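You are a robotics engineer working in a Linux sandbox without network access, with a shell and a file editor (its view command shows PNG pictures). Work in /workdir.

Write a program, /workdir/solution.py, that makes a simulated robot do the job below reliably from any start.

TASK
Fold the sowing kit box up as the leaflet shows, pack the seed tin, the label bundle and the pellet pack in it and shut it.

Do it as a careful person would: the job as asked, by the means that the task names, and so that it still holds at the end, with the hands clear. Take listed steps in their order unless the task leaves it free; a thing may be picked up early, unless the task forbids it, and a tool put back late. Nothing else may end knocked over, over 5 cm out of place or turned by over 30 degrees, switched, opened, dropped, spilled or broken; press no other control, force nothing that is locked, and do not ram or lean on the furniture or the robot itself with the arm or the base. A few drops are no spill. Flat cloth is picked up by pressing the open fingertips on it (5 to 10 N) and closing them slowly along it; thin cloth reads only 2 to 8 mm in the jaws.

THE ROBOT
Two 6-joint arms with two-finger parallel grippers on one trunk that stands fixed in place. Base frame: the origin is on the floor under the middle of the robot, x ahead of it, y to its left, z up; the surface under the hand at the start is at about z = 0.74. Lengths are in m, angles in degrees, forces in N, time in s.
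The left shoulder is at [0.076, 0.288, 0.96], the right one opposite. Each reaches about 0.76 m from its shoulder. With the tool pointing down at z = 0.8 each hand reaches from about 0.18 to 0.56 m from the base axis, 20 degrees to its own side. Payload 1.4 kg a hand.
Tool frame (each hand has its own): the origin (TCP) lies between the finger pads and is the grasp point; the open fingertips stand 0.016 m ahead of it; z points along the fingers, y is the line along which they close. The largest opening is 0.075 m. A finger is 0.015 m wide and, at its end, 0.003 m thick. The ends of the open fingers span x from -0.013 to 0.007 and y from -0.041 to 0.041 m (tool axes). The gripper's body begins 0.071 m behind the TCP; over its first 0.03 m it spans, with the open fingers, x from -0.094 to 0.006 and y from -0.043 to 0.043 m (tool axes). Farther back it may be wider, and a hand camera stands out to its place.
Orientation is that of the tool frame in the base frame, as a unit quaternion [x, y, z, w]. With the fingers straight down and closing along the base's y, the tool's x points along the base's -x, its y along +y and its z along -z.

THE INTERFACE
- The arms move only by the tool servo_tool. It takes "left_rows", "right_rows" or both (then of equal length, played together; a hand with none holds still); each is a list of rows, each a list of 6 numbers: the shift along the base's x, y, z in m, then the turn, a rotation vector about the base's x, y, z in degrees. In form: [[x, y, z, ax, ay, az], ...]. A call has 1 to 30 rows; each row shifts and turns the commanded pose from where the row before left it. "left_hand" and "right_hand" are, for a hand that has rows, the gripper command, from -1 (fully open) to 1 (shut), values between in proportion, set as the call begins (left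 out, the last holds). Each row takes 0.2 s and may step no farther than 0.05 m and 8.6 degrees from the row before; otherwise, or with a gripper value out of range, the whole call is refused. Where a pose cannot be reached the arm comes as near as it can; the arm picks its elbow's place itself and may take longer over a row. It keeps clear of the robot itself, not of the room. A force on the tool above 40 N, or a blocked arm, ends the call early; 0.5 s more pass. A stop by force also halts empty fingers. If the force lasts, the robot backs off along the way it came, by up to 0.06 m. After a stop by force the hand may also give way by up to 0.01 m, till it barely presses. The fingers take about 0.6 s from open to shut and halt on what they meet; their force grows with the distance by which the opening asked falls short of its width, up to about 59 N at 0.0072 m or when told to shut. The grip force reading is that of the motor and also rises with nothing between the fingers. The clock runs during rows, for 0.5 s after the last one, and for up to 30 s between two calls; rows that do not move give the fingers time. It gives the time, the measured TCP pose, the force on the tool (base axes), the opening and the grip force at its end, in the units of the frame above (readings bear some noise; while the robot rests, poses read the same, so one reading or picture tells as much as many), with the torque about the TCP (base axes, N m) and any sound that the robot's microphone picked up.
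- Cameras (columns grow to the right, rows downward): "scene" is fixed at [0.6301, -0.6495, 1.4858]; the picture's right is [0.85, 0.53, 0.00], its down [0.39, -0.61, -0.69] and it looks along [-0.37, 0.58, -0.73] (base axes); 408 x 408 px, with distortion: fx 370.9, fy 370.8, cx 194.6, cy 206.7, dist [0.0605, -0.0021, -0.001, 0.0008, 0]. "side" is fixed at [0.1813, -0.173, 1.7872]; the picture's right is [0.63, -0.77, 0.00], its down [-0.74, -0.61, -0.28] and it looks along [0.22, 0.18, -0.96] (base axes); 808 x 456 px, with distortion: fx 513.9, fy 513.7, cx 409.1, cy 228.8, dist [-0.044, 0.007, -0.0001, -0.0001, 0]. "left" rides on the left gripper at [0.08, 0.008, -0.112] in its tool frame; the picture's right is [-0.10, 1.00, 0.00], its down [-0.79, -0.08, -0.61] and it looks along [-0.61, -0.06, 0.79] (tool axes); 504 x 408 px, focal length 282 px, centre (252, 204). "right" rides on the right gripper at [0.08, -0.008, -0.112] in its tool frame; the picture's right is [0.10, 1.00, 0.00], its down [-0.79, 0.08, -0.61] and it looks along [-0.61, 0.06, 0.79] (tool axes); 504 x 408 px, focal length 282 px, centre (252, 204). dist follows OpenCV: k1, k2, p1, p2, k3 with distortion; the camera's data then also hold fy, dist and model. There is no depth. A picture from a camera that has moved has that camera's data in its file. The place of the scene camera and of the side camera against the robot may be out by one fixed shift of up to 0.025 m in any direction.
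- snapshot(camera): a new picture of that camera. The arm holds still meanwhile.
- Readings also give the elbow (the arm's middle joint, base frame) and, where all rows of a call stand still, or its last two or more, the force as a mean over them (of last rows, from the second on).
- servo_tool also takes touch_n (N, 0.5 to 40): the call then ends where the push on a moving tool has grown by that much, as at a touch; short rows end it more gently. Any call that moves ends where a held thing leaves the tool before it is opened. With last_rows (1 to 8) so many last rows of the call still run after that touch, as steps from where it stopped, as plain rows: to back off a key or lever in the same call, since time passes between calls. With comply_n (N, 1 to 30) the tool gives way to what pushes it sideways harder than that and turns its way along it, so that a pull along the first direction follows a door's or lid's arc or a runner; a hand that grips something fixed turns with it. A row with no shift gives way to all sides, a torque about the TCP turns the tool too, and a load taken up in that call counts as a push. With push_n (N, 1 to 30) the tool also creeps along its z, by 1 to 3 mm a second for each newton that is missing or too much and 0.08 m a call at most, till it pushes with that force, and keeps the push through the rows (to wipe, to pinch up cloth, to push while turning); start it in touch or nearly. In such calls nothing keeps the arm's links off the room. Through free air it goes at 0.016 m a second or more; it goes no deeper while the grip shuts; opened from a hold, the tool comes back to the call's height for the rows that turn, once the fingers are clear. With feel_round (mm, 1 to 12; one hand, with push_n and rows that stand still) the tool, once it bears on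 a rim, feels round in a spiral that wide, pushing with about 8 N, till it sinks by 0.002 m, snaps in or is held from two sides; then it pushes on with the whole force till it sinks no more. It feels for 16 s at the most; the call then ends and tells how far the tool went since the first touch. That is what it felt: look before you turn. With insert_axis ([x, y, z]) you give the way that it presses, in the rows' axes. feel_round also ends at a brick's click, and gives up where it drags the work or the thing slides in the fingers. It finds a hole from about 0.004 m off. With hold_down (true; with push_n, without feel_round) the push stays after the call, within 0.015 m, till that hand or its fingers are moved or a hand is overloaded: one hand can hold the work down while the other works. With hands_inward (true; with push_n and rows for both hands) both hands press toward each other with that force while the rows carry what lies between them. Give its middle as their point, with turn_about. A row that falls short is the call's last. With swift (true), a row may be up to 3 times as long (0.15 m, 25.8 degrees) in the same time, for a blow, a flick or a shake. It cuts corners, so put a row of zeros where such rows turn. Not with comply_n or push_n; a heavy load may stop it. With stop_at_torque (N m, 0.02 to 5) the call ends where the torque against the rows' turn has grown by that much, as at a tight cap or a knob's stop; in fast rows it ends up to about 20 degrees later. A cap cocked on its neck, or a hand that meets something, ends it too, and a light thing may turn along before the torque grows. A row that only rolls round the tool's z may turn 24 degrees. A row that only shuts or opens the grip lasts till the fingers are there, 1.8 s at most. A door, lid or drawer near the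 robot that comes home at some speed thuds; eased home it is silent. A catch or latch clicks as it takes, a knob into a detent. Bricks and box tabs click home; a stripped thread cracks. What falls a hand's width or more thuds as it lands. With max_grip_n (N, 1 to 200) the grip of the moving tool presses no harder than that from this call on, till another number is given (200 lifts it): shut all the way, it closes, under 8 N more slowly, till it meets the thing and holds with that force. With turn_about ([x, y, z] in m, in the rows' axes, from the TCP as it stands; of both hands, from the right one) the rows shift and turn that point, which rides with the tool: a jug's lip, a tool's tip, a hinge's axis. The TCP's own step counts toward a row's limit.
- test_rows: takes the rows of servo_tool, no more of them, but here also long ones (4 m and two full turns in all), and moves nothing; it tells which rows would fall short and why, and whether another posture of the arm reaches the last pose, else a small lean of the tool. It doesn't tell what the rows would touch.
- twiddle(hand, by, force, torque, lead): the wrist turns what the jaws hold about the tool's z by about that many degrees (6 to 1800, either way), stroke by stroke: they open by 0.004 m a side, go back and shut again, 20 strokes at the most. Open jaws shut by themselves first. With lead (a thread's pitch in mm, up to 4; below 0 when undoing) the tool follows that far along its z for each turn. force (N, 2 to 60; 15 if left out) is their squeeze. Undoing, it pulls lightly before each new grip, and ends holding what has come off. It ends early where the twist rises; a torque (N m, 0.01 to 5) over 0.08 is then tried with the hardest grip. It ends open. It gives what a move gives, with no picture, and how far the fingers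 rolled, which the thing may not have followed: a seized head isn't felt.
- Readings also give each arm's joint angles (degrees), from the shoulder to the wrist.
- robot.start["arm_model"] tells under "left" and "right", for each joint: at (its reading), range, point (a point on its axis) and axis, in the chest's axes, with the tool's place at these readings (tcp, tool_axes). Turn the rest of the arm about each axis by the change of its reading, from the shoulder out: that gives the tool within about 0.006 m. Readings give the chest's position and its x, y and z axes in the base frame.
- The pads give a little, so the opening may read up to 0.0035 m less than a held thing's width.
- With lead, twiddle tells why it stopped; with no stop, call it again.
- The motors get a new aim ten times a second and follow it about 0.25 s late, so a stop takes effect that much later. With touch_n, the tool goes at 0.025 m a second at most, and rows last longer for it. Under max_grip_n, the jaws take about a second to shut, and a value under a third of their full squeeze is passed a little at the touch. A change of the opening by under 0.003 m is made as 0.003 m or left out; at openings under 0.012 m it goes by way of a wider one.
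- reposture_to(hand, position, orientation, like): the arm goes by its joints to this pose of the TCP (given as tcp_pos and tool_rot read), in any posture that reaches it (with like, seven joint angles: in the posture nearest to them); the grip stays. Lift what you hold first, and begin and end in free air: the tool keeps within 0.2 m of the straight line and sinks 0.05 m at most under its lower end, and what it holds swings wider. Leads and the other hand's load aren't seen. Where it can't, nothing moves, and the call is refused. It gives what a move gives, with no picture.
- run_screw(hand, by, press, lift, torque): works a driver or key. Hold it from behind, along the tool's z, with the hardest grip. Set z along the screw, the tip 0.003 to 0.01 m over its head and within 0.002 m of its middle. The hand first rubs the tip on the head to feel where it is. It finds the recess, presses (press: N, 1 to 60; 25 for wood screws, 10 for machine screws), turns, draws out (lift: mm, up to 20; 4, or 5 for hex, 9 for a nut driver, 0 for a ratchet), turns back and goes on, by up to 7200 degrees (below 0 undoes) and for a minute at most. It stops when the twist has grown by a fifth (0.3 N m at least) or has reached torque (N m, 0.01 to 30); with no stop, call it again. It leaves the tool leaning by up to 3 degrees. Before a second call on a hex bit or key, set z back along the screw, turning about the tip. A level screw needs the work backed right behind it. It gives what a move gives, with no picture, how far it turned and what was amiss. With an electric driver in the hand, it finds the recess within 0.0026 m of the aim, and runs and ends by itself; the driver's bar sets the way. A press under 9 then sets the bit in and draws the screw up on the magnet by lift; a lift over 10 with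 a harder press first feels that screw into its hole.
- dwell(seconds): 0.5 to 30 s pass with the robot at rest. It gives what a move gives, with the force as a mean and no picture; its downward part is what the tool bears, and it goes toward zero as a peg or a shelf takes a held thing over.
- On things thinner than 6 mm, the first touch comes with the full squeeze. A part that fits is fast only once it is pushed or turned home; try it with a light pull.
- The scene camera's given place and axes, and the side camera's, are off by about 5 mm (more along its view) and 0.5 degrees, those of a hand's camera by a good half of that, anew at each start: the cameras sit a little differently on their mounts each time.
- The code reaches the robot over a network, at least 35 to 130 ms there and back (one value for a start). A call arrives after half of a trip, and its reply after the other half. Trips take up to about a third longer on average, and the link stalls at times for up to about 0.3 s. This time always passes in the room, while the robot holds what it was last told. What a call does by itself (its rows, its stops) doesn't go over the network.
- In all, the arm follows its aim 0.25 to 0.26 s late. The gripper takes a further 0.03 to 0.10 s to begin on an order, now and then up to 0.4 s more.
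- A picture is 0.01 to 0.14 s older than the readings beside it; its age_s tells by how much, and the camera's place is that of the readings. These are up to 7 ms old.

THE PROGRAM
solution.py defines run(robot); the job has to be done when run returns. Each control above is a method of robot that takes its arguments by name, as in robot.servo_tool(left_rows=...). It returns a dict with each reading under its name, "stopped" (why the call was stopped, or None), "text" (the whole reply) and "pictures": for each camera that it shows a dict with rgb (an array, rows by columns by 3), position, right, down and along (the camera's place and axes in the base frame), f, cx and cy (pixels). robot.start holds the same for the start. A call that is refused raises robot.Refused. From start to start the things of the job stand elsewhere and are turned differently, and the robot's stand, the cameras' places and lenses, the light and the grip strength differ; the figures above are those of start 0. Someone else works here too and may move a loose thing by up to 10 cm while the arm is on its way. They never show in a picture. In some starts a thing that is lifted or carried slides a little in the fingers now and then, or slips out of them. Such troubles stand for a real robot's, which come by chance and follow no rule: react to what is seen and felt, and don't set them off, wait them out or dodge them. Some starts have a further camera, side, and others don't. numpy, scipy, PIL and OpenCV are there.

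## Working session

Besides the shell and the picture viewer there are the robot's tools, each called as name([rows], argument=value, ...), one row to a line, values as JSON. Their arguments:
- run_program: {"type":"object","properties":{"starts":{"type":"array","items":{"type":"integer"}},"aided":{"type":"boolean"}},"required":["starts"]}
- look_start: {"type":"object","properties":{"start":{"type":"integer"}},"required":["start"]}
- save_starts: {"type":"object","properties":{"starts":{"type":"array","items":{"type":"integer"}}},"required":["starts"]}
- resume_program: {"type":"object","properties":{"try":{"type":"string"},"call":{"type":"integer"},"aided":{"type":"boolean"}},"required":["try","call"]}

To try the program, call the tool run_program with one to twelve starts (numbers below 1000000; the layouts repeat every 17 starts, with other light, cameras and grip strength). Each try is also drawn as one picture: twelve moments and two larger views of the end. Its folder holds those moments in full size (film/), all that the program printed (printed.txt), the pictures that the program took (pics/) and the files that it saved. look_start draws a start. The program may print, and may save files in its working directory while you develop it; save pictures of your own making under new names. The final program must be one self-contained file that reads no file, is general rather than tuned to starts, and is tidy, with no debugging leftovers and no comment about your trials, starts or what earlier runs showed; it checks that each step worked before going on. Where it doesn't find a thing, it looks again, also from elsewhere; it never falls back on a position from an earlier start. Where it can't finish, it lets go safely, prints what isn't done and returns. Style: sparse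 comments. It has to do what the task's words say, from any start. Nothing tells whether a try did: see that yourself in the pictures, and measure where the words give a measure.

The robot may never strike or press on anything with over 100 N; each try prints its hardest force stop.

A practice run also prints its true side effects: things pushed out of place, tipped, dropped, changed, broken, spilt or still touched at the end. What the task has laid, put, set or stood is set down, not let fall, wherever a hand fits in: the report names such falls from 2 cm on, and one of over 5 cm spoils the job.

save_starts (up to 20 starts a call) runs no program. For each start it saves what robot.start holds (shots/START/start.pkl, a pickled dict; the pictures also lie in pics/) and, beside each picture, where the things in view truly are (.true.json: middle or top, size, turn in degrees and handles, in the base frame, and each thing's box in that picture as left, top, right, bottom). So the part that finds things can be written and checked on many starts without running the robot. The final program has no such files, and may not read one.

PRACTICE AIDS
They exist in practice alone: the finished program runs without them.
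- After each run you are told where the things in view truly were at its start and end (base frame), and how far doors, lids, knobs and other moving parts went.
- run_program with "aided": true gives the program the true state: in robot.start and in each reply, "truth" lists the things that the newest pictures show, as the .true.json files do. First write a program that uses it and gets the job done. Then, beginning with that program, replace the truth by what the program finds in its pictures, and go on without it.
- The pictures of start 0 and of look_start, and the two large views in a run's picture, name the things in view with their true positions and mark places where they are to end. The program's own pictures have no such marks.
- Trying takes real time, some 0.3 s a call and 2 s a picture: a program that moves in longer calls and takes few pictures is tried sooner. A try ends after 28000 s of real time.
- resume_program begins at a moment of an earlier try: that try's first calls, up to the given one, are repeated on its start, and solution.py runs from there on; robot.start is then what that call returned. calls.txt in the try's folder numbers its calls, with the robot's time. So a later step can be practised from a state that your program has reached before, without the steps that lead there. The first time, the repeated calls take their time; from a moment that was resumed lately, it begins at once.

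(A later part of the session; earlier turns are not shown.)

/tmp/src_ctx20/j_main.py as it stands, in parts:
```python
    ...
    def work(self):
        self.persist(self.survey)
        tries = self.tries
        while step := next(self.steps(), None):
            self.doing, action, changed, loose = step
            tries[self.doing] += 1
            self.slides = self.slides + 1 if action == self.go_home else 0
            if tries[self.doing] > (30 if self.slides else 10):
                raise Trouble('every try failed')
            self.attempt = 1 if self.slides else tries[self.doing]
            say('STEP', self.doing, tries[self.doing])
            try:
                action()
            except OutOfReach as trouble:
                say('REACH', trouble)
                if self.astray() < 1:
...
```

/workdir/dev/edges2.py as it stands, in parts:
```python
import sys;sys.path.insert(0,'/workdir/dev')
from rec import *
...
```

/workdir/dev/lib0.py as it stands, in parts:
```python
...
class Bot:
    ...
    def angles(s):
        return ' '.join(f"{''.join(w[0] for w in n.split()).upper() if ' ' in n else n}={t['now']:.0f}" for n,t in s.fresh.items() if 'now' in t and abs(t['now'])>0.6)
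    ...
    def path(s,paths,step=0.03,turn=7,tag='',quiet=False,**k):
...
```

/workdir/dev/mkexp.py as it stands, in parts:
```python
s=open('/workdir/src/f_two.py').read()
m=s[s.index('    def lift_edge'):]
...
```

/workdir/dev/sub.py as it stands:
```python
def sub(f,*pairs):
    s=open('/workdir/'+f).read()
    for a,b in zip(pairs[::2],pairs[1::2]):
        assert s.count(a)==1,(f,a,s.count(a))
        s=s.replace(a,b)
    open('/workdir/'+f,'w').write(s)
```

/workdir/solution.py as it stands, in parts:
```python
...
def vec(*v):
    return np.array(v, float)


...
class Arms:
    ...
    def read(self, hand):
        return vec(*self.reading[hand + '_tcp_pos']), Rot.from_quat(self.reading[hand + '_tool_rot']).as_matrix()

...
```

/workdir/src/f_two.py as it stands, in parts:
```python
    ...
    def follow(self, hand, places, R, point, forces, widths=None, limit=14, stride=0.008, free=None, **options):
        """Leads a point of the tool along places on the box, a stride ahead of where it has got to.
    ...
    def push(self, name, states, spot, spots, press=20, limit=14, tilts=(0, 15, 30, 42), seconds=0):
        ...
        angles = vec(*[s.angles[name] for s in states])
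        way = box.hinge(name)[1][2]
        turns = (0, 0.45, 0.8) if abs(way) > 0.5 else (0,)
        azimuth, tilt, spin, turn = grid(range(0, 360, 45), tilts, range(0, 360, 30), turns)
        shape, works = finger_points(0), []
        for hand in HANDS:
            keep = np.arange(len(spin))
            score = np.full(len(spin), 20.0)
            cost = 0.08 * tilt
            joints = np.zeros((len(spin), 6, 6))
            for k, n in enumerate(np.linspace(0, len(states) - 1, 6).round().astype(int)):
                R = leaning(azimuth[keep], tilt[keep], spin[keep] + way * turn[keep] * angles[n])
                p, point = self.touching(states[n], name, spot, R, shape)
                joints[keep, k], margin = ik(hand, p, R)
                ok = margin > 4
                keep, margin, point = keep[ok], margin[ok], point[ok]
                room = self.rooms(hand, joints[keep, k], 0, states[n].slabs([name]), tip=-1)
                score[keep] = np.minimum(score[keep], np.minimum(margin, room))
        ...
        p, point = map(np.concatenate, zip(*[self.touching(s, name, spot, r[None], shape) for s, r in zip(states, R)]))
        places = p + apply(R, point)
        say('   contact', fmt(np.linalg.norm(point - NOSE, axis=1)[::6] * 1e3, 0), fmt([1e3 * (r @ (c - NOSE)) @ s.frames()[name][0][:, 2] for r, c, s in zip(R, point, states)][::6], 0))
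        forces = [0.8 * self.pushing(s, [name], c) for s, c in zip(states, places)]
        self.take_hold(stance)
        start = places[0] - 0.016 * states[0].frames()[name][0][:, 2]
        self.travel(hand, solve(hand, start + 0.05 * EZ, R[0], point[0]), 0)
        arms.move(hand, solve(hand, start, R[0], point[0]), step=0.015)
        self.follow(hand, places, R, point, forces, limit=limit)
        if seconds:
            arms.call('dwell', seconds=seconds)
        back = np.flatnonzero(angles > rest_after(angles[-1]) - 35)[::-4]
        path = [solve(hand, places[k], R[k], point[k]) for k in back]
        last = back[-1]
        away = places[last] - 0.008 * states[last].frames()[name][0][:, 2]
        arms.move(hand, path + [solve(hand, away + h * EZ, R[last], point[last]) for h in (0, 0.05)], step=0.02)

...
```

```bash
cd /workdir && cat src/h_items.py
```

```text
    def grasps(self, item):
        """Ways to take a thing across its width: the tool's axes in its frame and the tool's point at its middle."""
        turn, lean, flip = grid(range(0, 180, 20) if item.round else [0], (0, 15, -15, 30, -30, 40, -40, 48, -48), (1, -1))
        R = vec(*[rot(EZ, t) @ astride(EY, 0, a, f) for t, a, f in zip(turn, lean, flip)])
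        depth = (0.008 - 0.0055 * np.abs(sind(lean))) / cosd(lean)
        return R, np.c_[0 * lean - 0.001, 0 * lean, TIP - depth], np.abs(lean)

    def carries(self, item, goals):
        """For each way to take a thing its best goals, by merit. Goals are (cost, place, yaw)."""
        costs, places, yaws = map(np.array, zip(*goals))
        costs = costs + 0.02 * np.abs(wrap(yaws - item.yaw))
        R, points, leans = self.grasps(item)
        slabs, found = raised([self.box]), []

        def merits(hand, q, margin, width):
            return worth(np.minimum(margin - 3, self.rooms(hand, q, width, slabs)))

        for hand in HANDS:
            axes = rot(EZ, item.yaw) @ R
            q, margin = ik(hand, item.place + GRASP - apply(axes, points), axes)
            start = np.min([merits(hand, q, margin, min(item.size[1] + gap, WIDE)) for gap in (0.004, 0.03)], axis=0) - 0.2 * leans
            for i in np.argsort(-start)[:min(np.isfinite(start).sum(), 50)]:
                axes = rot(EZ, yaws) @ R[i]
                q, margin = ik(hand, places + GRASP - axes @ points[i], axes)
                k = np.argsort(np.where(margin > 6, costs, np.inf))[:50]
                total = start[i] + merits(hand, q[k], margin[k], item.size[1] + 0.004) - costs[k] - self.whim()
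                n = np.argmax(total)
                if total[n] > -np.inf:
                    found.append((total[n], hand, R[i], points[i], Item(item.name, places[k[n]], yaws[k[n]])))
        return sorted(found, key=lambda f: -f[0])

    def routes(self, item, goal, R):
        """Ways as rows of x, y and yaw: about straight to the goal, or along the lid with the hand's narrow side toward it."""
        box, turn = self.box, wrap(goal.yaw - item.yaw)
        across = unit(np.cross(goal.place - item.place, EZ) + 1e-6)
        bends = [(item.place + goal.place) / 2 + d * across for d in (0, -0.08, 0.08)] + [box.world(vec(x, 0, 0)) for x in (-0.14, 0.14)]
        vias = [[(*p[:2], item.yaw + t / 2)] for p in bends for t in (turn, turn - 360 * np.sign(turn))[:1 + (abs(turn) > 90)]]
        if box.local(item.place)[1] > 0.1:
            passing = item.yaw + wrap(box.yaw - np.degrees(np.arctan2(R[1, 0], R[0, 0])) - item.yaw + vec(-90, 90))
            vias += [[(*box.world(vec(x, y, 0))[:2], yaw) for y in (0.33, 0.02)] for x in (-0.16, -0.142, 0.142, 0.16) for yaw in passing]
        for via in vias:
            knots = vec((*item.place[:2], item.yaw), *via, (*goal.place[:2], via[-1][2] + wrap(goal.yaw - via[-1][2])))
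            yield np.vstack([np.linspace(a, b, int(np.linalg.norm((b - a) * (80, 80, 0.15))) + 5) for a, b in zip(knots, knots[1:])])

    def carry_path(self, hand, item, goal, R, point):
        """A low way from where a thing lies to above its goal that keeps the hand well clear of the box, and its cost."""
        heights, slabs = vec(0.012, 0.036, 0.064, 0.085, 0.11, 0.14, 0.19), raised([self.box])
        things = slabs + [other.slab() for name, other in self.items.items() if name != item.name]
        body = hand_points(hand, round(item.size[1], 3))
        best, result = np.inf, None
        for way in self.routes(item, goal, R):
            frames, places = rot(EZ, way[:, 2])[:, None], way[:, None] * (1, 1, 0) + (TABLE + heights[:, None]) * EZ
            tools = places + GRASP - frames @ R @ point
            q, margin = ik(hand, tools, frames @ R)
            if margin.max(1).min() < 2:
                continue
            load = places[..., None, :] + item.outline() @ np.swapaxes(frames, -1, -2)
            free = (margin > 2) & (self.rooms(hand, q, item.size[1], slabs) > 0) & (slab_gap(load, things) > 0.008)
            free &= (self.leaflet.gap(np.concatenate([load, 0 * load[..., :1]], -1)) > 0.01) & (self.on_table(places) > 0)
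            wrist = arm_spheres(hand, q, item.size[1])[..., [1, 2, 18, 19, 20], :3]
            gap = np.minimum(slab_gap(tools[..., None, :] + body @ np.swapaxes(frames @ R, -1, -2), slabs, 0.022), slab_gap(wrist, slabs, 0.06) - 0.038)
            costs = np.where(free, 2.5 * np.maximum(heights, 4 * heights - 0.2) + 5 * (1 - gap / 0.022) ** 3, np.inf)
            levels, cost = cheapest_climb(np.maximum(costs, np.r_[costs[1:], costs[-1:]]))
            if cost < best:
                best, result = cost, q[np.arange(len(way)), levels]
        return result, best

    def carry(self, name, goals, best=-np.inf):
        """Takes a thing to the best of these goals; tells whether there was a way to one with so much merit."""
        arms, item = self.arms, self.items[name]
        self.taken, plan = name, None
        for merit, hand, R, point, goal in self.carries(item, goals)[:40]:
            if merit - 5 > best:
                total = merit - self.carry_path(hand, item, goal, R, point)[1]
                if total > best:
                    best, plan = total, (hand, R, point, goal)
        if plan is None:
            return False
        hand, R, point, goal = plan
        say('carry', name, round(best, 1), hand, fmt(-(rot(EZ, item.yaw) @ R)[:, 2], 2), 'to', fmt(goal.place * 1e3, 0), round(goal.yaw))
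        self.park(OTHER[hand])
        axes, width = rot(EZ, item.yaw) @ R, item.size[1]
        self.travel(hand, moved(hand, solve(hand, item.place + GRASP, axes, point), 0.08 * EZ), min(width + 0.035, WIDE))
        item = self.look_again(hand, item)
        axes, (path, _) = rot(EZ, item.yaw) @ R, self.carry_path(hand, item, goal, R, point)
        if path is None:
            raise Trouble(f'the {name} lies otherwise than it seemed')
        lead = arms.settle(hand, item.place + GRASP + 0.025 * EZ, axes, point, 0.002)
        arms.move(hand, solve(hand, item.place + GRASP + lead, axes, point), step=0.01)
        lead = arms.settle(hand, item.place + GRASP, axes, point, 0.002, lead)
        held = arms.jaws(hand, 0, GRIP)
        say('  held', round(held * 1e3, 1))
        if abs(held - width) > 0.007:
            raise Trouble(f'the {name} is not in the jaws')
        axes = rot(EZ, goal.yaw) @ R
        arms.move(hand, path, step=0.025, carry=True)
        above = np.r_[goal.place[:2], fk(hand, path[-1])[0][2] + (axes @ point)[2]]
        lead = arms.settle(hand, above, axes, point, 0.002, carry=True)
        arms.move(hand, solve(hand, goal.place + GRASP + lead + 0.008 * EZ, axes, point), step=0.012, carry=True)
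        lead = arms.settle(hand, goal.place + GRASP + 0.005 * EZ, axes, point, 0.002, lead, carry=True)
        arms.move(hand, solve(hand, goal.place + GRASP + lead, axes, point, -2 * EZ), step=0.005)
        self.items[name] = goal
        arms.jaws(hand, held + 0.009)
        here = solve(hand, arms.point(hand, point), axes, point)
        arms.move(hand, [moved(hand, here, h * EZ) for h in (0.02, 0.05, 0.08)], step=0.02)
        return True

    def look_again(self, hand, item):
        """Makes sure, from just above it, that a thing still lies where it was seen."""
        self.arms.move(hand, [self.arms.aimed(hand)])
        self.note_items([self.eyes.take(hand)], [item.name])
        seen = self.items.get(item.name)
        if seen is None:
            raise Trouble(f'the {item.name} is gone')
        seen.yaw = item.yaw + (0 if item.round else wrap(seen.yaw - item.yaw, 180))
        if np.linalg.norm(seen.place - item.place) > 0.025 or abs(seen.yaw - item.yaw) > 15:
            raise Trouble(f'the {item.name} has moved')
        return seen

    def inspect(self, name):
        """Looks at a thing from near by."""
        place = self.items[name].place
        hand = 'left' if place[1] > 0 else 'right'
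        self.park(OTHER[hand])
        self.note_items([self.view(hand, place, 180, 50, 0.32)], [name])
        if name not in self.items:
            raise Trouble(f'the {name} is gone')
        return self.items[name]

    def pull(self, name):
        """Rakes a thing that cannot be grasped where it lies toward a hand, with the fingertips over its far edge."""
        arms, item, options = self.arms, self.inspect(name), []
        swing, tilt, spin = grid((-20, 0, 20), (0, 20, 35, 45, 52, 58, 63), range(0, 360, 30))
        others = [other.slab() for other in self.items.values() if other.name != name] + self.box.slabs()
        for hand, along, bearing, past in itertools.product(HANDS, item.holds(), (0, -30, 30, -60, 60), (0.013, 0.007, -0.006)):
            toward = np.degrees(np.arctan2(*(shoulder(hand) - item.place)[1::-1]))
            way = np.linspace(0, 0.1, 4)[:, None] * rot(EZ, toward + bearing)[:, 0]
            place = item.beyond(along, -unit(way[-1]), past) - 0.3 * max(past, 0) * EZ
            if slab_gap((item.points() + way[1:, None]).reshape(-1, 3), others) > 0.005 and self.on_table(item.place + way[-1]) > 0.05:
                R = leaning(toward + swing, tilt, spin)
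                q, margin = ik(hand, (place + way)[:, None] - R @ NOSE, R)
                keywords = dict(width=0, slabs=raised([self.box]), other=arm_spheres(OTHER[hand], PARK[OTHER[hand]], WIDE))
                cost = 0.1 * (tilt + abs(bearing)) + 150 * abs(along) + 1000 * (0.013 - past)
                options += [(cost[i], hand, q[:, i], margin[:, i].min(), keywords, (hand, R[i], place, way[-1])) for i in range(len(R))]
        hand, R, place, way = self.choose(options, 'the ' + item.name)
        say('pull', item.name, hand, fmt(-R[:, 2], 2), fmt(place * 1e3, 0), fmt(way * 1e3, 0))
        point = vec(low_corner(R), 0, TIP)
        self.take_hold((hand, place - 0.03 * way, R, point, 4))
        arms.move(hand, [solve(hand, self.holder[1] + t * way, R, point, 15 * way - 4 * EZ) for t in np.linspace(0, 1, 6)], step=0.008)
        self.let_go()
        self.items[name] = Item(name, item.place + way, item.yaw)
        self.inspect(name)

    def workspace(self, box):
        """Points that the blank covers on its way home, with those that the fingers need round it there."""
        home = self.home
        way = vec(home.x - box.x, home.y - box.y, wrap(home.yaw - box.yaw))
        card = np.vstack([MARKS[name][0][::3] for name in PANELS] + [MARKS[name][2] for name in PANELS])
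        around = grid(np.arange(-0.14, 0.15, 0.02), np.arange(-0.19, 0.34, 0.02), [0]).T
        return np.vstack([Box(*(vec(box.x, box.y, box.yaw) + t * way)).world(card) for t in np.linspace(0, 1, 8)] + [home.world(around)])

    def on_table(self, points):
        """How far inside the table's edge each point lies."""
        return -(points[..., :2] @ self.table[:, :2].T + self.table[:, 2]).max(-1)

    def in_the_way(self, item):
        return cdist(item.points()[:, :2], self.workspace(self.home if self.calibrated else self.box)[:, :2]).min() < 0.012

    def put_aside(self, name):
        item, workspace, goals = self.items[name], self.workspace(self.box)[:, :2], []
        others = np.vstack([other.points()[:, :2] for other in self.items.values() if other.name != name] + [[[0, 0]]])
        for x, y, yaw in grid(np.arange(0.24, 0.62, 0.02), np.arange(-0.5, 0.51, 0.02), (0, 90)[:2 - item.round]).T:
            there = Item(name, (x, y, TABLE), yaw)
            points = there.points()[:16]
            if self.on_table(points).min() > 0.015 and cdist(points[:, :2], others).min() > 0.04:
                room = cdist(points[:, :2], workspace).min()
                reach = min(np.linalg.norm((there.place - shoulder(h))[:2]) for h in HANDS)
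                if room > 0.022:
                    cost = 15 * np.linalg.norm(there.place - item.place) + 150 * (max(0.04 - room, 0) + max(reach - 0.46, 0))
                    cost += 25 * np.linalg.norm(there.place - self.home.world(vec(0, 0, 0)))
                    goals += [(cost, there.place, yaw + a) for a in (range(0, 360, 45) if item.round else (0, 180))]
        if not goals:
            raise OutOfReach(f'no place to put the {name} aside')
        if not self.carry(name, goals):
            self.pull(name)

    def packed(self, name):
        return name in self.items and (np.abs(self.box.local(self.items[name].place)[:2]) < 0.072).all()

    def relocate(self, box):
        """Notes a new state of the box, with the things in it."""
        for name, item in self.items.items():
            if self.packed(name):
                self.items[name] = Item(name, box.world(self.box.local(item.place)), item.yaw + box.yaw - self.box.yaw)
        self.box = box

    def pack(self, name):
        box, goals = self.box, []
        inside = [other.slab() for other in self.items.values() if self.packed(other.name)]
        for mirror in (1, -1):
            slots = {n: Item(n, box.world(vec(mirror * x, y, CARD)), box.yaw + yaw) for n, (x, y, yaw) in PLACES.items() if not self.packed(n)}
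            crowded = sum(slab_gap((slot.points() + slot.place) / 2, inside) < 0.004 for slot in slots.values())
            slot = slots[name]
            for dx, dy, turn in grid((0, -0.005, 0.005), (0, -0.006, 0.006), range(0, 360, 20 if slot.round else 180)).T:
                there = Item(name, slot.place + box.axes @ (dx, dy, 0), slot.yaw + turn)
                on_top = slab_gap((there.points() + there.place) / 2, inside) < 0.004
                tight = max(0.009 - slab_gap(there.points(), inside), 0)
                goals.append((600 * np.hypot(dx, dy) + 1000 * tight + 100 * (crowded + on_top), there.place + 0.02 * on_top * EZ, there.yaw))
        if not self.carry(name, goals, 10 - 8 * self.attempt):
            if self.astray() > 1:
                raise OutOfReach(f'no way to carry the {name} to the box')
            self.put_aside(name)
```

```bash
cd /workdir && rm -rf /tmp/src_ctx21 && cp -r src /tmp/src_ctx21 && python - <<'E'
import sys
sys.path.insert(0,'/workdir/dev')
from sub import sub
sub('src/f_two.py',
"            cost = 0.08 * tilt\n",
"            cost = 0.08 * tilt + 8 * vec(*[self.tries[name, hand, s] for s in spin])\n",
"        self.follow(hand, places, R, point, forces, limit=limit)\n        if seconds:\n",
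"        at = self.follow(hand, places, R, point, forces, limit=limit)\n        self.tries[name, hand, spin[i]] += int(angles[at] < 60)\n        if seconds:\n")
sub('src/j_main.py', "(30 if self.slides else 10)", "(30 if self.slides else 12)")
E
grep -n "def grid" -A4 src/*.py; grep -n "def vec" -A3 src/*.py; cat mk; ./mk 'OPT.update(until="", trust=False, limit=12)' - && python -c "import ast;ast.parse(open('solution.py').read())" && grep -n "limit" dev/shim*.py | head
```

```text
src/a_kin.py:51:def grid(*values):
src/a_kin.py-52-    return np.array(list(itertools.product(*values)), float).T
src/a_kin.py-53-
src/a_kin.py-54-
src/a_kin.py-55-def rot(axis, deg):
src/a_kin.py:30:def vec(*v):
src/a_kin.py-31-    return np.array(v, float)
src/a_kin.py-32-
src/a_kin.py-33-
#!/bin/bash
# mk 'python options' [start|-] [run:call ...]
export OMP_NUM_THREADS=1 OPENBLAS_NUM_THREADS=1
cd /workdir; python - "${@:3}" > /tmp/state.py <<'P'
import sys,glob,pickle,zlib
B=[]
for a in sys.argv[1:]:
    run,n=a.split(':'); b=None
    f=open(glob.glob(f'runs/{run}*/states.pkl')[0],'rb')
    try:
        while True:
            d=pickle.load(f)
            if d['n']==int(n): b=d
    except EOFError: pass
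    assert b; B.append(b)
print('\nSTATE_BYTES =',repr(zlib.compress(pickle.dumps(B)) if B else None))
P
cat src/*.py /tmp/state.py dev/shim.py > solution.py
if [ -f "$1" ]; then cat "$1" >> solution.py; else echo "$1" >> solution.py; fi
if [ "$2" != "-" ]; then python dev/dry.py ${2:-0}; else python -m py_compile solution.py; fi
dev/shim.py:80:OPT = dict(trust=True, until=None, verbose=True, limit=4)
dev/shim.py:140:            if OPT['until'] and re.search(OPT['until'], step[0]) or j.tries[step[0]] >= OPT['limit'] and 'slide' not in step[0]: raise Stop
```

run_program(starts=[107,108,109,110,111,112,113,114,115,116,117,118], aided=true)

```text
start 107: the program ran to its end; ended at 1632 s after 938 calls; force stops 0; side effects: none; picture: runs/093_start107/film.png
truly, at the start (base frame, m): sowing kit box middle [0.418, 0.25, 0.741], turned -11.0 degrees; seed tin middle [0.501, -0.011, 0.75], turned 158.0 degrees; sowing kit box inside top [0.418, 0.252, 0.743], turned -11.0 degrees; label bundle middle [0.571, -0.135, 0.749], turned -155.0 degrees; pellet pack middle [0.341, -0.144, 0.75], turned 63.0 degrees; sowing kit box left front ear middle [0.295, 0.169, 0.741], turned to -0.0 degrees (shut 90.0, open 0.0); sowing kit box front wall middle [0.399, 0.151, 0.741], turned to -0.0 degrees (shut 90.0, open 0.0); sowing kit box left side middle [0.314, 0.27, 0.741], turned to -0.0 degrees (shut 90.0, open 0.0); sowing kit box wall top middle [0.394, 0.124, 0.741], turned to -0.0 degrees (shut 90.0, open 0.0); sowing kit box inner wall middle [0.389, 0.098, 0.741], turned to 0.0 degrees (shut 90.0, open 0.0); sowing kit box left back ear middle [0.333, 0.368, 0.741], turned to 0.0 degrees (shut 90.0, open 0.0); sowing kit box right front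 ear middle [0.502, 0.13, 0.741], turned to -0.0 degrees (shut 90.0, open 0.0); sowing kit box back wall middle [0.436, 0.349, 0.741], turned to -0.0 degrees (shut 90.0, open 0.0); sowing kit box right side middle [0.521, 0.23, 0.741], turned to -0.0 degrees (shut 90.0, open 0.0); sowing kit box right back ear middle [0.54, 0.329, 0.741], turned to 0.0 degrees (shut 90.0, open 0.0); sowing kit box left lid wing middle [0.361, 0.463, 0.741], turned to 0.0 degrees (shut 90.0, open 0.0)
truly, at the end (base frame, m): sowing kit box middle [0.383, -0.039, 0.741], turned -2.0 degrees; seed tin middle [0.347, -0.053, 0.753], turned 143.0 degrees; sowing kit box inside top [0.383, -0.037, 0.743], turned -2.0 degrees; label bundle middle [0.396, -0.006, 0.752], turned 178.0 degrees; pellet pack middle [0.405, -0.058, 0.753], turned 89.0 degrees; sowing kit box wall top middle [0.381, -0.112, 0.79], turned to 79.6 degrees (shut 90.0, open 0.0); sowing kit box front wall middle [0.381, -0.115, 0.766], turned to 89.5 degrees (shut 90.0, open 0.0); sowing kit box inner wall middle [0.381, -0.108, 0.767], turned to 99.4 degrees (shut 90.0, open 0.0); sowing kit box left front ear middle [0.329, -0.111, 0.765], turned to 89.6 degrees (shut 90.0, open 0.0); sowing kit box right front ear middle [0.432, -0.113, 0.765], turned to 89.6 degrees (shut 90.0, open 0.0); sowing kit box lid flap middle [0.381, -0.104, 0.764], turned to 85.1 degrees (shut 90.0, open 0.0); sowing kit box lid middle [0.383, -0.032, 0.786], turned to 94.7 degrees (shut 90.0, open 0.0); sowing kit box left side middle [0.302, -0.036, 0.766], turned to 91.5 degrees (shut 90.0, open 0.0); sowing kit box back wall middle [0.385, 0.039, 0.766], turned to 87.8 degrees (shut 90.0, open 0.0); sowing kit box left lid wing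 middle [0.31, -0.032, 0.768], turned to 103.1 degrees (shut 90.0, open 0.0); leaflet middle [0.701, 0.201, 0.873], turned -85.0 degrees
truly, parts that move: sowing kit box left front ear turns from 90 (shut) to 0 (open) degrees: -0 at the start, -75.2 to 160.8 on the way, 89.6 at the end; sowing kit box front wall turns from 90 (shut) to 0 (open) degrees: -0 at the start, -13.4 to 91 on the way, 89.5 at the end; sowing kit box left side turns from 90 (shut) to 0 (open) degrees: -0 at the start, -0 to 161.7 on the way, 91.5 at the end; sowing kit box wall top turns from 90 (shut) to 0 (open) degrees: -0 at the start, -0.6 to 97.5 on the way, 79.6 at the end; sowing kit box inner wall turns from 90 (shut) to 0 (open) degrees: 0 at the start, 0 to 109.6 on the way, 99.4 at the end; sowing kit box left back ear turns from 90 (shut) to 0 (open) degrees: 0 at the start, -75.7 to 156.8 on the way, 92.9 at the end; sowing kit box right front ear turns from 90 (shut) to 0 (open) degrees: -0 at the start, -76.1 to 154.2 on the way, 89.6 at the end; sowing kit box back wall turns from 90 (shut) to 0 (open) degrees: -0 at the start, -1.4 to 91.3 on the way, 87.8 at the end

start 108: the program ran to its end; ended at 1548 s after 865 calls; force stops 0; side effects: none; picture: runs/093_start108/film.png
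truly, at the start (base frame, m): sowing kit box middle [0.45, 0.149, 0.741], turned -21.0 degrees; seed tin middle [0.719, -0.104, 0.75], turned 8.0 degrees; sowing kit box inside top [0.451, 0.15, 0.743], turned -21.0 degrees; label bundle middle [0.641, -0.238, 0.749], turned 179.0 degrees; pellet pack middle [0.483, -0.146, 0.75], turned -46.0 degrees; sowing kit box left front ear middle [0.315, 0.09, 0.741], turned to -0.0 degrees (shut 90.0, open 0.0); sowing kit box left side middle [0.351, 0.186, 0.741], turned to -0.0 degrees (shut 90.0, open 0.0); sowing kit box front wall middle [0.415, 0.054, 0.741], turned to -0.0 degrees (shut 90.0, open 0.0); sowing kit box inner wall middle [0.396, 0.003, 0.741], turned to 0.0 degrees (shut 90.0, open 0.0); sowing kit box wall top middle [0.405, 0.029, 0.741], turned to -0.0 degrees (shut 90.0, open 0.0); sowing kit box left back ear middle [0.387, 0.279, 0.741], turned to 0.0 degrees (shut 90.0, open 0.0); sowing kit box back wall middle [0.486, 0.243, 0.741], turned to -0.0 degrees (shut 90.0, open 0.0); sowing kit box right front ear middle [0.513, 0.016, 0.741], turned to -0.0 degrees (shut 90.0, open 0.0); sowing kit box right side middle [0.549, 0.111, 0.741], turned to -0.0 degrees (shut 90.0, open 0.0); sowing kit box left lid wing middle [0.431, 0.369, 0.741], turned to 0.0 degrees (shut 90.0, open 0.0); sowing kit box right back ear middle [0.584, 0.205, 0.741], turned to 0.0 degrees (shut 90.0, open 0.0)
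truly, at the end (base frame, m): sowing kit box middle [0.373, -0.059, 0.741], turned 1.0 degrees; seed tin middle [0.408, -0.074, 0.753], turned -13.0 degrees; sowing kit box inside top [0.373, -0.057, 0.743], turned 1.0 degrees; label bundle middle [0.378, -0.016, 0.752], turned -180.0 degrees; pellet pack middle [0.349, -0.078, 0.753], turned 91.0 degrees; sowing kit box wall top middle [0.374, -0.132, 0.79], turned to 79.9 degrees (shut 90.0, open 0.0); sowing kit box front wall middle [0.374, -0.136, 0.766], turned to 89.5 degrees (shut 90.0, open 0.0); sowing kit box inner wall middle [0.374, -0.128, 0.767], turned to 99.2 degrees (shut 90.0, open 0.0); sowing kit box left front ear middle [0.322, -0.133, 0.765], turned to 89.6 degrees (shut 90.0, open 0.0); sowing kit box right front ear middle [0.425, -0.132, 0.765], turned to 89.6 degrees (shut 90.0, open 0.0); sowing kit box lid flap middle [0.374, -0.124, 0.763], turned to 84.7 degrees (shut 90.0, open 0.0); sowing kit box lid middle [0.373, -0.052, 0.786], turned to 94.9 degrees (shut 90.0, open 0.0); sowing kit box left side middle [0.292, -0.059, 0.766], turned to 91.5 degrees (shut 90.0, open 0.0); sowing kit box left lid wing middle [0.3, -0.055, 0.768], turned to 103.1 degrees (shut 90.0, open 0.0); sowing kit box right side middle [0.454, -0.058, 0.766], turned to 91.5 degrees (shut 90.0, open 0.0); sowing kit box right lid wing middle [0.446, -0.053, 0.768], turned to 103.3 degrees (shut 90.0, open 0.0)
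truly, parts that move: sowing kit box left front ear turns from 90 (shut) to 0 (open) degrees: -0 at the start, -76.5 to 160.4 on the way, 89.6 at the end; sowing kit box left side turns from 90 (shut) to 0 (open) degrees: -0 at the start, -0 to 162 on the way, 91.5 at the end; sowing kit box front wall turns from 90 (shut) to 0 (open) degrees: -0 at the start, -4.6 to 90.6 on the way, 89.5 at the end; sowing kit box inner wall turns from 90 (shut) to 0 (open) degrees: 0 at the start, 0 to 110.8 on the way, 99.2 at the end; sowing kit box wall top turns from 90 (shut) to 0 (open) degrees: -0 at the start, -0.7 to 97.8 on the way, 79.9 at the end; sowing kit box left back ear turns from 90 (shut) to 0 (open) degrees: 0 at the start, -76.9 to 162.5 on the way, 92.4 at the end; sowing kit box back wall turns from 90 (shut) to 0 (open) degrees: -0 at the start, -0.5 to 90.8 on the way, 87.7 at the end; sowing kit box right front ear turns from 90 (shut) to 0 (open) degrees: -0 at the start, -76.5 to 157 on the way, 89.6 at the end

start 109: the program ran to its end; ended at 1726 s after 991 calls; force stops 1, the hardest at 40 N; side effects: none; picture: runs/093_start109/film.png
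truly, at the start (base frame, m): sowing kit box middle [0.413, 0.3, 0.741], turned 27.0 degrees; seed tin middle [0.537, -0.134, 0.75], turned -30.0 degrees; sowing kit box inside top [0.412, 0.302, 0.743], turned 27.0 degrees; label bundle middle [0.623, -0.007, 0.749], turned 121.0 degrees; pellet pack middle [0.453, 0.057, 0.75], turned -16.0 degrees; sowing kit box left side middle [0.319, 0.252, 0.741], turned to -0.0 degrees (shut 90.0, open 0.0); sowing kit box left front ear middle [0.365, 0.161, 0.741], turned to -0.0 degrees (shut 90.0, open 0.0); sowing kit box left back ear middle [0.274, 0.342, 0.741], turned to 0.0 degrees (shut 90.0, open 0.0); sowing kit box front wall middle [0.459, 0.21, 0.741], turned to -0.0 degrees (shut 90.0, open 0.0); sowing kit box back wall middle [0.367, 0.39, 0.741], turned to -0.0 degrees (shut 90.0, open 0.0); sowing kit box wall top middle [0.471, 0.186, 0.741], turned to -0.0 degrees (shut 90.0, open 0.0); sowing kit box inner wall middle [0.483, 0.162, 0.741], turned to 0.0 degrees (shut 90.0, open 0.0); sowing kit box right side middle [0.507, 0.348, 0.741], turned to 0.0 degrees (shut 90.0, open 0.0); sowing kit box left lid wing middle [0.238, 0.435, 0.741], turned to 0.0 degrees (shut 90.0, open 0.0); sowing kit box right front ear middle [0.553, 0.257, 0.741], turned to -0.0 degrees (shut 90.0, open 0.0); sowing kit box lid middle [0.324, 0.475, 0.741], turned to -0.0 degrees (shut 90.0, open 0.0)
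truly, at the end (base frame, m): sowing kit box middle [0.379, -0.028, 0.741], turned 1.0 degrees; seed tin middle [0.341, -0.046, 0.753], turned -58.0 degrees; sowing kit box inside top [0.379, -0.027, 0.743], turned 1.0 degrees; label bundle middle [0.369, 0.015, 0.752], turned -179.0 degrees; pellet pack middle [0.401, -0.056, 0.753], turned 91.0 degrees; sowing kit box wall top middle [0.38, -0.102, 0.79], turned to 78.5 degrees (shut 90.0, open 0.0); sowing kit box front wall middle [0.38, -0.105, 0.766], turned to 89.5 degrees (shut 90.0, open 0.0); sowing kit box left front ear middle [0.328, -0.102, 0.765], turned to 89.6 degrees (shut 90.0, open 0.0); sowing kit box inner wall middle [0.38, -0.098, 0.767], turned to 100.5 degrees (shut 90.0, open 0.0); sowing kit box right front ear middle [0.432, -0.101, 0.765], turned to 89.6 degrees (shut 90.0, open 0.0); sowing kit box lid flap middle [0.38, -0.093, 0.763], turned to 84.7 degrees (shut 90.0, open 0.0); sowing kit box back wall middle [0.379, 0.049, 0.766], turned to 87.6 degrees (shut 90.0, open 0.0); sowing kit box left back ear middle [0.325, 0.044, 0.765], turned to 90.2 degrees (shut 90.0, open 0.0); sowing kit box lid middle [0.379, -0.021, 0.786], turned to 95.0 degrees (shut 90.0, open 0.0); sowing kit box right back ear middle [0.433, 0.045, 0.765], turned to 90.1 degrees (shut 90.0, open 0.0); sowing kit box left side middle [0.299, -0.029, 0.766], turned to 91.5 degrees (shut 90.0, open 0.0)
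truly, parts that move: sowing kit box left side turns from 90 (shut) to 0 (open) degrees: -0 at the start, -0 to 161.8 on the way, 91.5 at the end; sowing kit box left front ear turns from 90 (shut) to 0 (open) degrees: -0 at the start, -75.9 to 156.5 on the way, 89.6 at the end; sowing kit box left back ear turns from 90 (shut) to 0 (open) degrees: 0 at the start, -76.3 to 159.9 on the way, 90.2 at the end; sowing kit box front wall turns from 90 (shut) to 0 (open) degrees: -0 at the start, -7.8 to 90.9 on the way, 89.5 at the end; sowing kit box back wall turns from 90 (shut) to 0 (open) degrees: -0 at the start, -1.2 to 90.7 on the way, 87.6 at the end; sowing kit box wall top turns from 90 (shut) to 0 (open) degrees: -0 at the start, -0.7 to 97.4 on the way, 78.5 at the end; sowing kit box inner wall turns from 90 (shut) to 0 (open) degrees: 0 at the start, 0 to 110.4 on the way, 100.5 at the end; sowing kit box right side turns from 90 (shut) to 0 (open) degrees: 0 at the start, 0 to 160.9 on the way, 91.5 at the end

start 110: the program ran to its end; ended at 1621 s after 898 calls; force stops 1, the hardest at 40 N; side effects: none; picture: runs/093_start110/film.png
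truly, at the start (base frame, m): sowing kit box middle [0.313, 0.242, 0.741], turned -22.0 degrees; seed tin middle [0.494, 0.183, 0.75], turned 12.0 degrees; sowing kit box inside top [0.313, 0.244, 0.743], turned -22.0 degrees; label bundle middle [0.395, -0.089, 0.749], turned 75.0 degrees; pellet pack middle [0.293, -0.036, 0.75], turned -24.0 degrees; sowing kit box inner wall middle [0.254, 0.099, 0.741], turned to 0.0 degrees (shut 90.0, open 0.0); sowing kit box wall top middle [0.264, 0.124, 0.741], turned to -0.0 degrees (shut 90.0, open 0.0); sowing kit box right front ear middle [0.372, 0.108, 0.741], turned to -0.0 degrees (shut 90.0, open 0.0); sowing kit box front wall middle [0.275, 0.149, 0.741], turned to -0.0 degrees (shut 90.0, open 0.0); sowing kit box left side middle [0.215, 0.282, 0.741], turned to -0.0 degrees (shut 90.0, open 0.0); sowing kit box back wall middle [0.351, 0.336, 0.741], turned to -0.0 degrees (shut 90.0, open 0.0); sowing kit box left back ear middle [0.253, 0.375, 0.741], turned to 0.0 degrees (shut 90.0, open 0.0); sowing kit box left front ear middle [0.176, 0.187, 0.741], turned to -0.0 degrees (shut 90.0, open 0.0); sowing kit box right side middle [0.411, 0.202, 0.741], turned to -0.0 degrees (shut 90.0, open 0.0); sowing kit box right back ear middle [0.448, 0.295, 0.741], turned to 0.0 degrees (shut 90.0, open 0.0); sowing kit box lid middle [0.387, 0.424, 0.741], turned to 0.0 degrees (shut 90.0, open 0.0)
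truly, at the end (base frame, m): sowing kit box middle [0.386, -0.041, 0.741], turned 1.0 degrees; seed tin middle [0.349, -0.058, 0.753], turned 2.0 degrees; sowing kit box inside top [0.386, -0.039, 0.743], turned 1.0 degrees; label bundle middle [0.374, 0.004, 0.752], turned 1.0 degrees; pellet pack middle [0.41, -0.06, 0.753], turned 90.0 degrees; sowing kit box wall top middle [0.386, -0.114, 0.79], turned to 78.1 degrees (shut 90.0, open 0.0); leaflet middle [0.664, 0.347, 0.873], turned -83.0 degrees; sowing kit box front wall middle [0.386, -0.117, 0.766], turned to 89.6 degrees (shut 90.0, open 0.0); sowing kit box left front ear middle [0.335, -0.115, 0.765], turned to 89.6 degrees (shut 90.0, open 0.0); sowing kit box inner wall middle [0.386, -0.11, 0.767], turned to 100.9 degrees (shut 90.0, open 0.0); sowing kit box lid flap middle [0.386, -0.106, 0.763], turned to 85.1 degrees (shut 90.0, open 0.0); sowing kit box right front ear middle [0.438, -0.114, 0.765], turned to 89.6 degrees (shut 90.0, open 0.0); sowing kit box lid middle [0.386, -0.034, 0.786], turned to 94.7 degrees (shut 90.0, open 0.0); sowing kit box left side middle [0.305, -0.041, 0.766], turned to 91.5 degrees (shut 90.0, open 0.0); sowing kit box left lid wing middle [0.313, -0.037, 0.768], turned to 103.1 degrees (shut 90.0, open 0.0); sowing kit box back wall middle [0.385, 0.037, 0.766], turned to 88.0 degrees (shut 90.0, open 0.0)
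truly, parts that move: sowing kit box inner wall turns from 90 (shut) to 0 (open) degrees: 0 at the start, 0 to 109.5 on the way, 100.9 at the end; sowing kit box wall top turns from 90 (shut) to 0 (open) degrees: -0 at the start, -0.5 to 88 on the way, 78.1 at the end; sowing kit box right front ear turns from 90 (shut) to 0 (open) degrees: -0 at the start, -76.4 to 150.5 on the way, 89.6 at the end; sowing kit box front wall turns from 90 (shut) to 0 (open) degrees: -0 at the start, -3.7 to 90.6 on the way, 89.6 at the end; sowing kit box left side turns from 90 (shut) to 0 (open) degrees: -0 at the start, -0 to 162.3 on the way, 91.5 at the end; sowing kit box back wall turns from 90 (shut) to 0 (open) degrees: -0 at the start, -1.4 to 91.4 on the way, 88 at the end; sowing kit box left back ear turns from 90 (shut) to 0 (open) degrees: 0 at the start, -77.9 to 162.7 on the way, 94.7 at the end; sowing kit box left front ear turns from 90 (shut) to 0 (open) degrees: -0 at the start, -77.4 to 156.1 on the way, 89.6 at the end

start 111: the program ran to its end; ended at 1558 s after 861 calls; force stops 0; side effects: none; picture: runs/093_start111/film.png
truly, at the start (base frame, m): sowing kit box middle [0.43, 0.21, 0.742], turned -15.0 degrees; seed tin middle [0.527, -0.131, 0.75], turned -91.0 degrees; sowing kit box inside top [0.43, 0.211, 0.743], turned -15.0 degrees; label bundle middle [0.298, -0.073, 0.749], turned 77.0 degrees; pellet pack middle [0.44, -0.049, 0.75], turned 77.0 degrees; sowing kit box left side middle [0.327, 0.236, 0.742], turned to -0.0 degrees (shut 90.0, open 0.0); sowing kit box left front ear middle [0.302, 0.137, 0.742], turned to 0.0 degrees (shut 90.0, open 0.0); sowing kit box left back ear middle [0.353, 0.333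, 0.742], turned to 0.0 degrees (shut 90.0, open 0.0); sowing kit box front wall middle [0.404, 0.112, 0.741], turned to 0.0 degrees (shut 90.0, open 0.0); sowing kit box back wall middle [0.455, 0.307, 0.742], turned to -0.0 degrees (shut 90.0, open 0.0); sowing kit box wall top middle [0.398, 0.086, 0.741], turned to 0.0 degrees (shut 90.0, open 0.0); sowing kit box inner wall middle [0.391, 0.06, 0.741], turned to 0.0 degrees (shut 90.0, open 0.0); sowing kit box left lid wing middle [0.388, 0.427, 0.741], turned to 0.0 degrees (shut 90.0, open 0.0); sowing kit box right side middle [0.532, 0.183, 0.742], turned to -0.0 degrees (shut 90.0, open 0.0); sowing kit box lid middle [0.479, 0.4, 0.741], turned to 0.0 degrees (shut 90.0, open 0.0); sowing kit box right front ear middle [0.506, 0.084, 0.742], turned to -0.0 degrees (shut 90.0, open 0.0)
truly, at the end (base frame, m): sowing kit box middle [0.385, -0.052, 0.741], turned 1.0 degrees; seed tin middle [0.349, -0.069, 0.753], turned -84.0 degrees; sowing kit box inside top [0.385, -0.05, 0.743], turned 1.0 degrees; label bundle middle [0.384, -0.017, 0.752], turned 2.0 degrees; pellet pack middle [0.408, -0.076, 0.753], turned 91.0 degrees; sowing kit box wall top middle [0.386, -0.125, 0.79], turned to 77.2 degrees (shut 90.0, open 0.0); sowing kit box front wall middle [0.386, -0.128, 0.766], turned to 89.6 degrees (shut 90.0, open 0.0); sowing kit box left front ear middle [0.335, -0.126, 0.765], turned to 89.6 degrees (shut 90.0, open 0.0); sowing kit box inner wall middle [0.386, -0.121, 0.767], turned to 101.8 degrees (shut 90.0, open 0.0); sowing kit box lid flap middle [0.386, -0.117, 0.763], turned to 85.9 degrees (shut 90.0, open 0.0); sowing kit box right front ear middle [0.439, -0.124, 0.766], turned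 to 89.6 degrees (shut 90.0, open 0.0); leaflet middle [0.708, 0.3, 0.873], turned -85.0 degrees; sowing kit box lid middle [0.385, -0.045, 0.786], turned to 94.0 degrees (shut 90.0, open 0.0); sowing kit box left side middle [0.304, -0.053, 0.766], turned to 91.5 degrees (shut 90.0, open 0.0); sowing kit box left lid wing middle [0.312, -0.049, 0.768], turned to 101.0 degrees (shut 90.0, open 0.0); sowing kit box right lid wing middle [0.458, -0.047, 0.768], turned to 103.3 degrees (shut 90.0, open 0.0)
truly, parts that move: sowing kit box left side turns from 90 (shut) to 0 (open) degrees: -0 at the start, -0 to 161.5 on the way, 91.5 at the end; sowing kit box left front ear turns from 90 (shut) to 0 (open) degrees: 0 at the start, -74.6 to 157.6 on the way, 89.6 at the end; sowing kit box left back ear turns from 90 (shut) to 0 (open) degrees: 0 at the start, -75 to 161.8 on the way, 91.7 at the end; sowing kit box front wall turns from 90 (shut) to 0 (open) degrees: 0 at the start, -1.9 to 90.6 on the way, 89.6 at the end; sowing kit box back wall turns from 90 (shut) to 0 (open) degrees: -0 at the start, -0.5 to 90.6 on the way, 88.6 at the end; sowing kit box wall top turns from 90 (shut) to 0 (open) degrees: 0 at the start, -0.6 to 86.9 on the way, 77.2 at the end; sowing kit box inner wall turns from 90 (shut) to 0 (open) degrees: 0 at the start, 0 to 110.3 on the way, 101.8 at the end; sowing kit box left lid wing turns from 90 (shut) to 0 (open) degrees: 0 at the start, 0 to 168.7 on the way, 101 at the end

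start 112: the program ran to its end; ended at 1719 s after 952 calls; force stops 0; side effects: none; picture: runs/093_start112/film.png
truly, at the start (base frame, m): sowing kit box middle [0.456, 0.175, 0.741], turned 2.0 degrees; seed tin middle [0.634, -0.216, 0.75], turned -161.0 degrees; sowing kit box inside top [0.456, 0.177, 0.743], turned 2.0 degrees; label bundle middle [0.637, 0.006, 0.749], turned 128.0 degrees; pellet pack middle [0.499, -0.116, 0.75], turned -159.0 degrees; sowing kit box left back ear middle [0.346, 0.27, 0.741], turned to 0.0 degrees (shut 90.0, open 0.0); sowing kit box left side middle [0.351, 0.17, 0.741], turned to -0.0 degrees (shut 90.0, open 0.0); sowing kit box back wall middle [0.452, 0.275, 0.741], turned to -0.0 degrees (shut 90.0, open 0.0); sowing kit box left lid wing middle [0.352, 0.37, 0.741], turned to 0.0 degrees (shut 90.0, open 0.0); sowing kit box lid middle [0.448, 0.371, 0.741], turned to 0.0 degrees (shut 90.0, open 0.0); sowing kit box left front ear middle [0.355, 0.068, 0.741], turned to -0.0 degrees (shut 90.0, open 0.0); sowing kit box front wall middle [0.46, 0.074, 0.741], turned to -0.0 degrees (shut 90.0, open 0.0); sowing kit box right back ear middle [0.557, 0.279, 0.741], turned to 0.0 degrees (shut 90.0, open 0.0); sowing kit box right side middle [0.562, 0.179, 0.741], turned to -0.0 degrees (shut 90.0, open 0.0); sowing kit box wall top middle [0.462, 0.047, 0.741], turned to -0.0 degrees (shut 90.0, open 0.0); sowing kit box right lid wing middle [0.543, 0.378, 0.741], turned to 0.0 degrees (shut 90.0, open 0.0)
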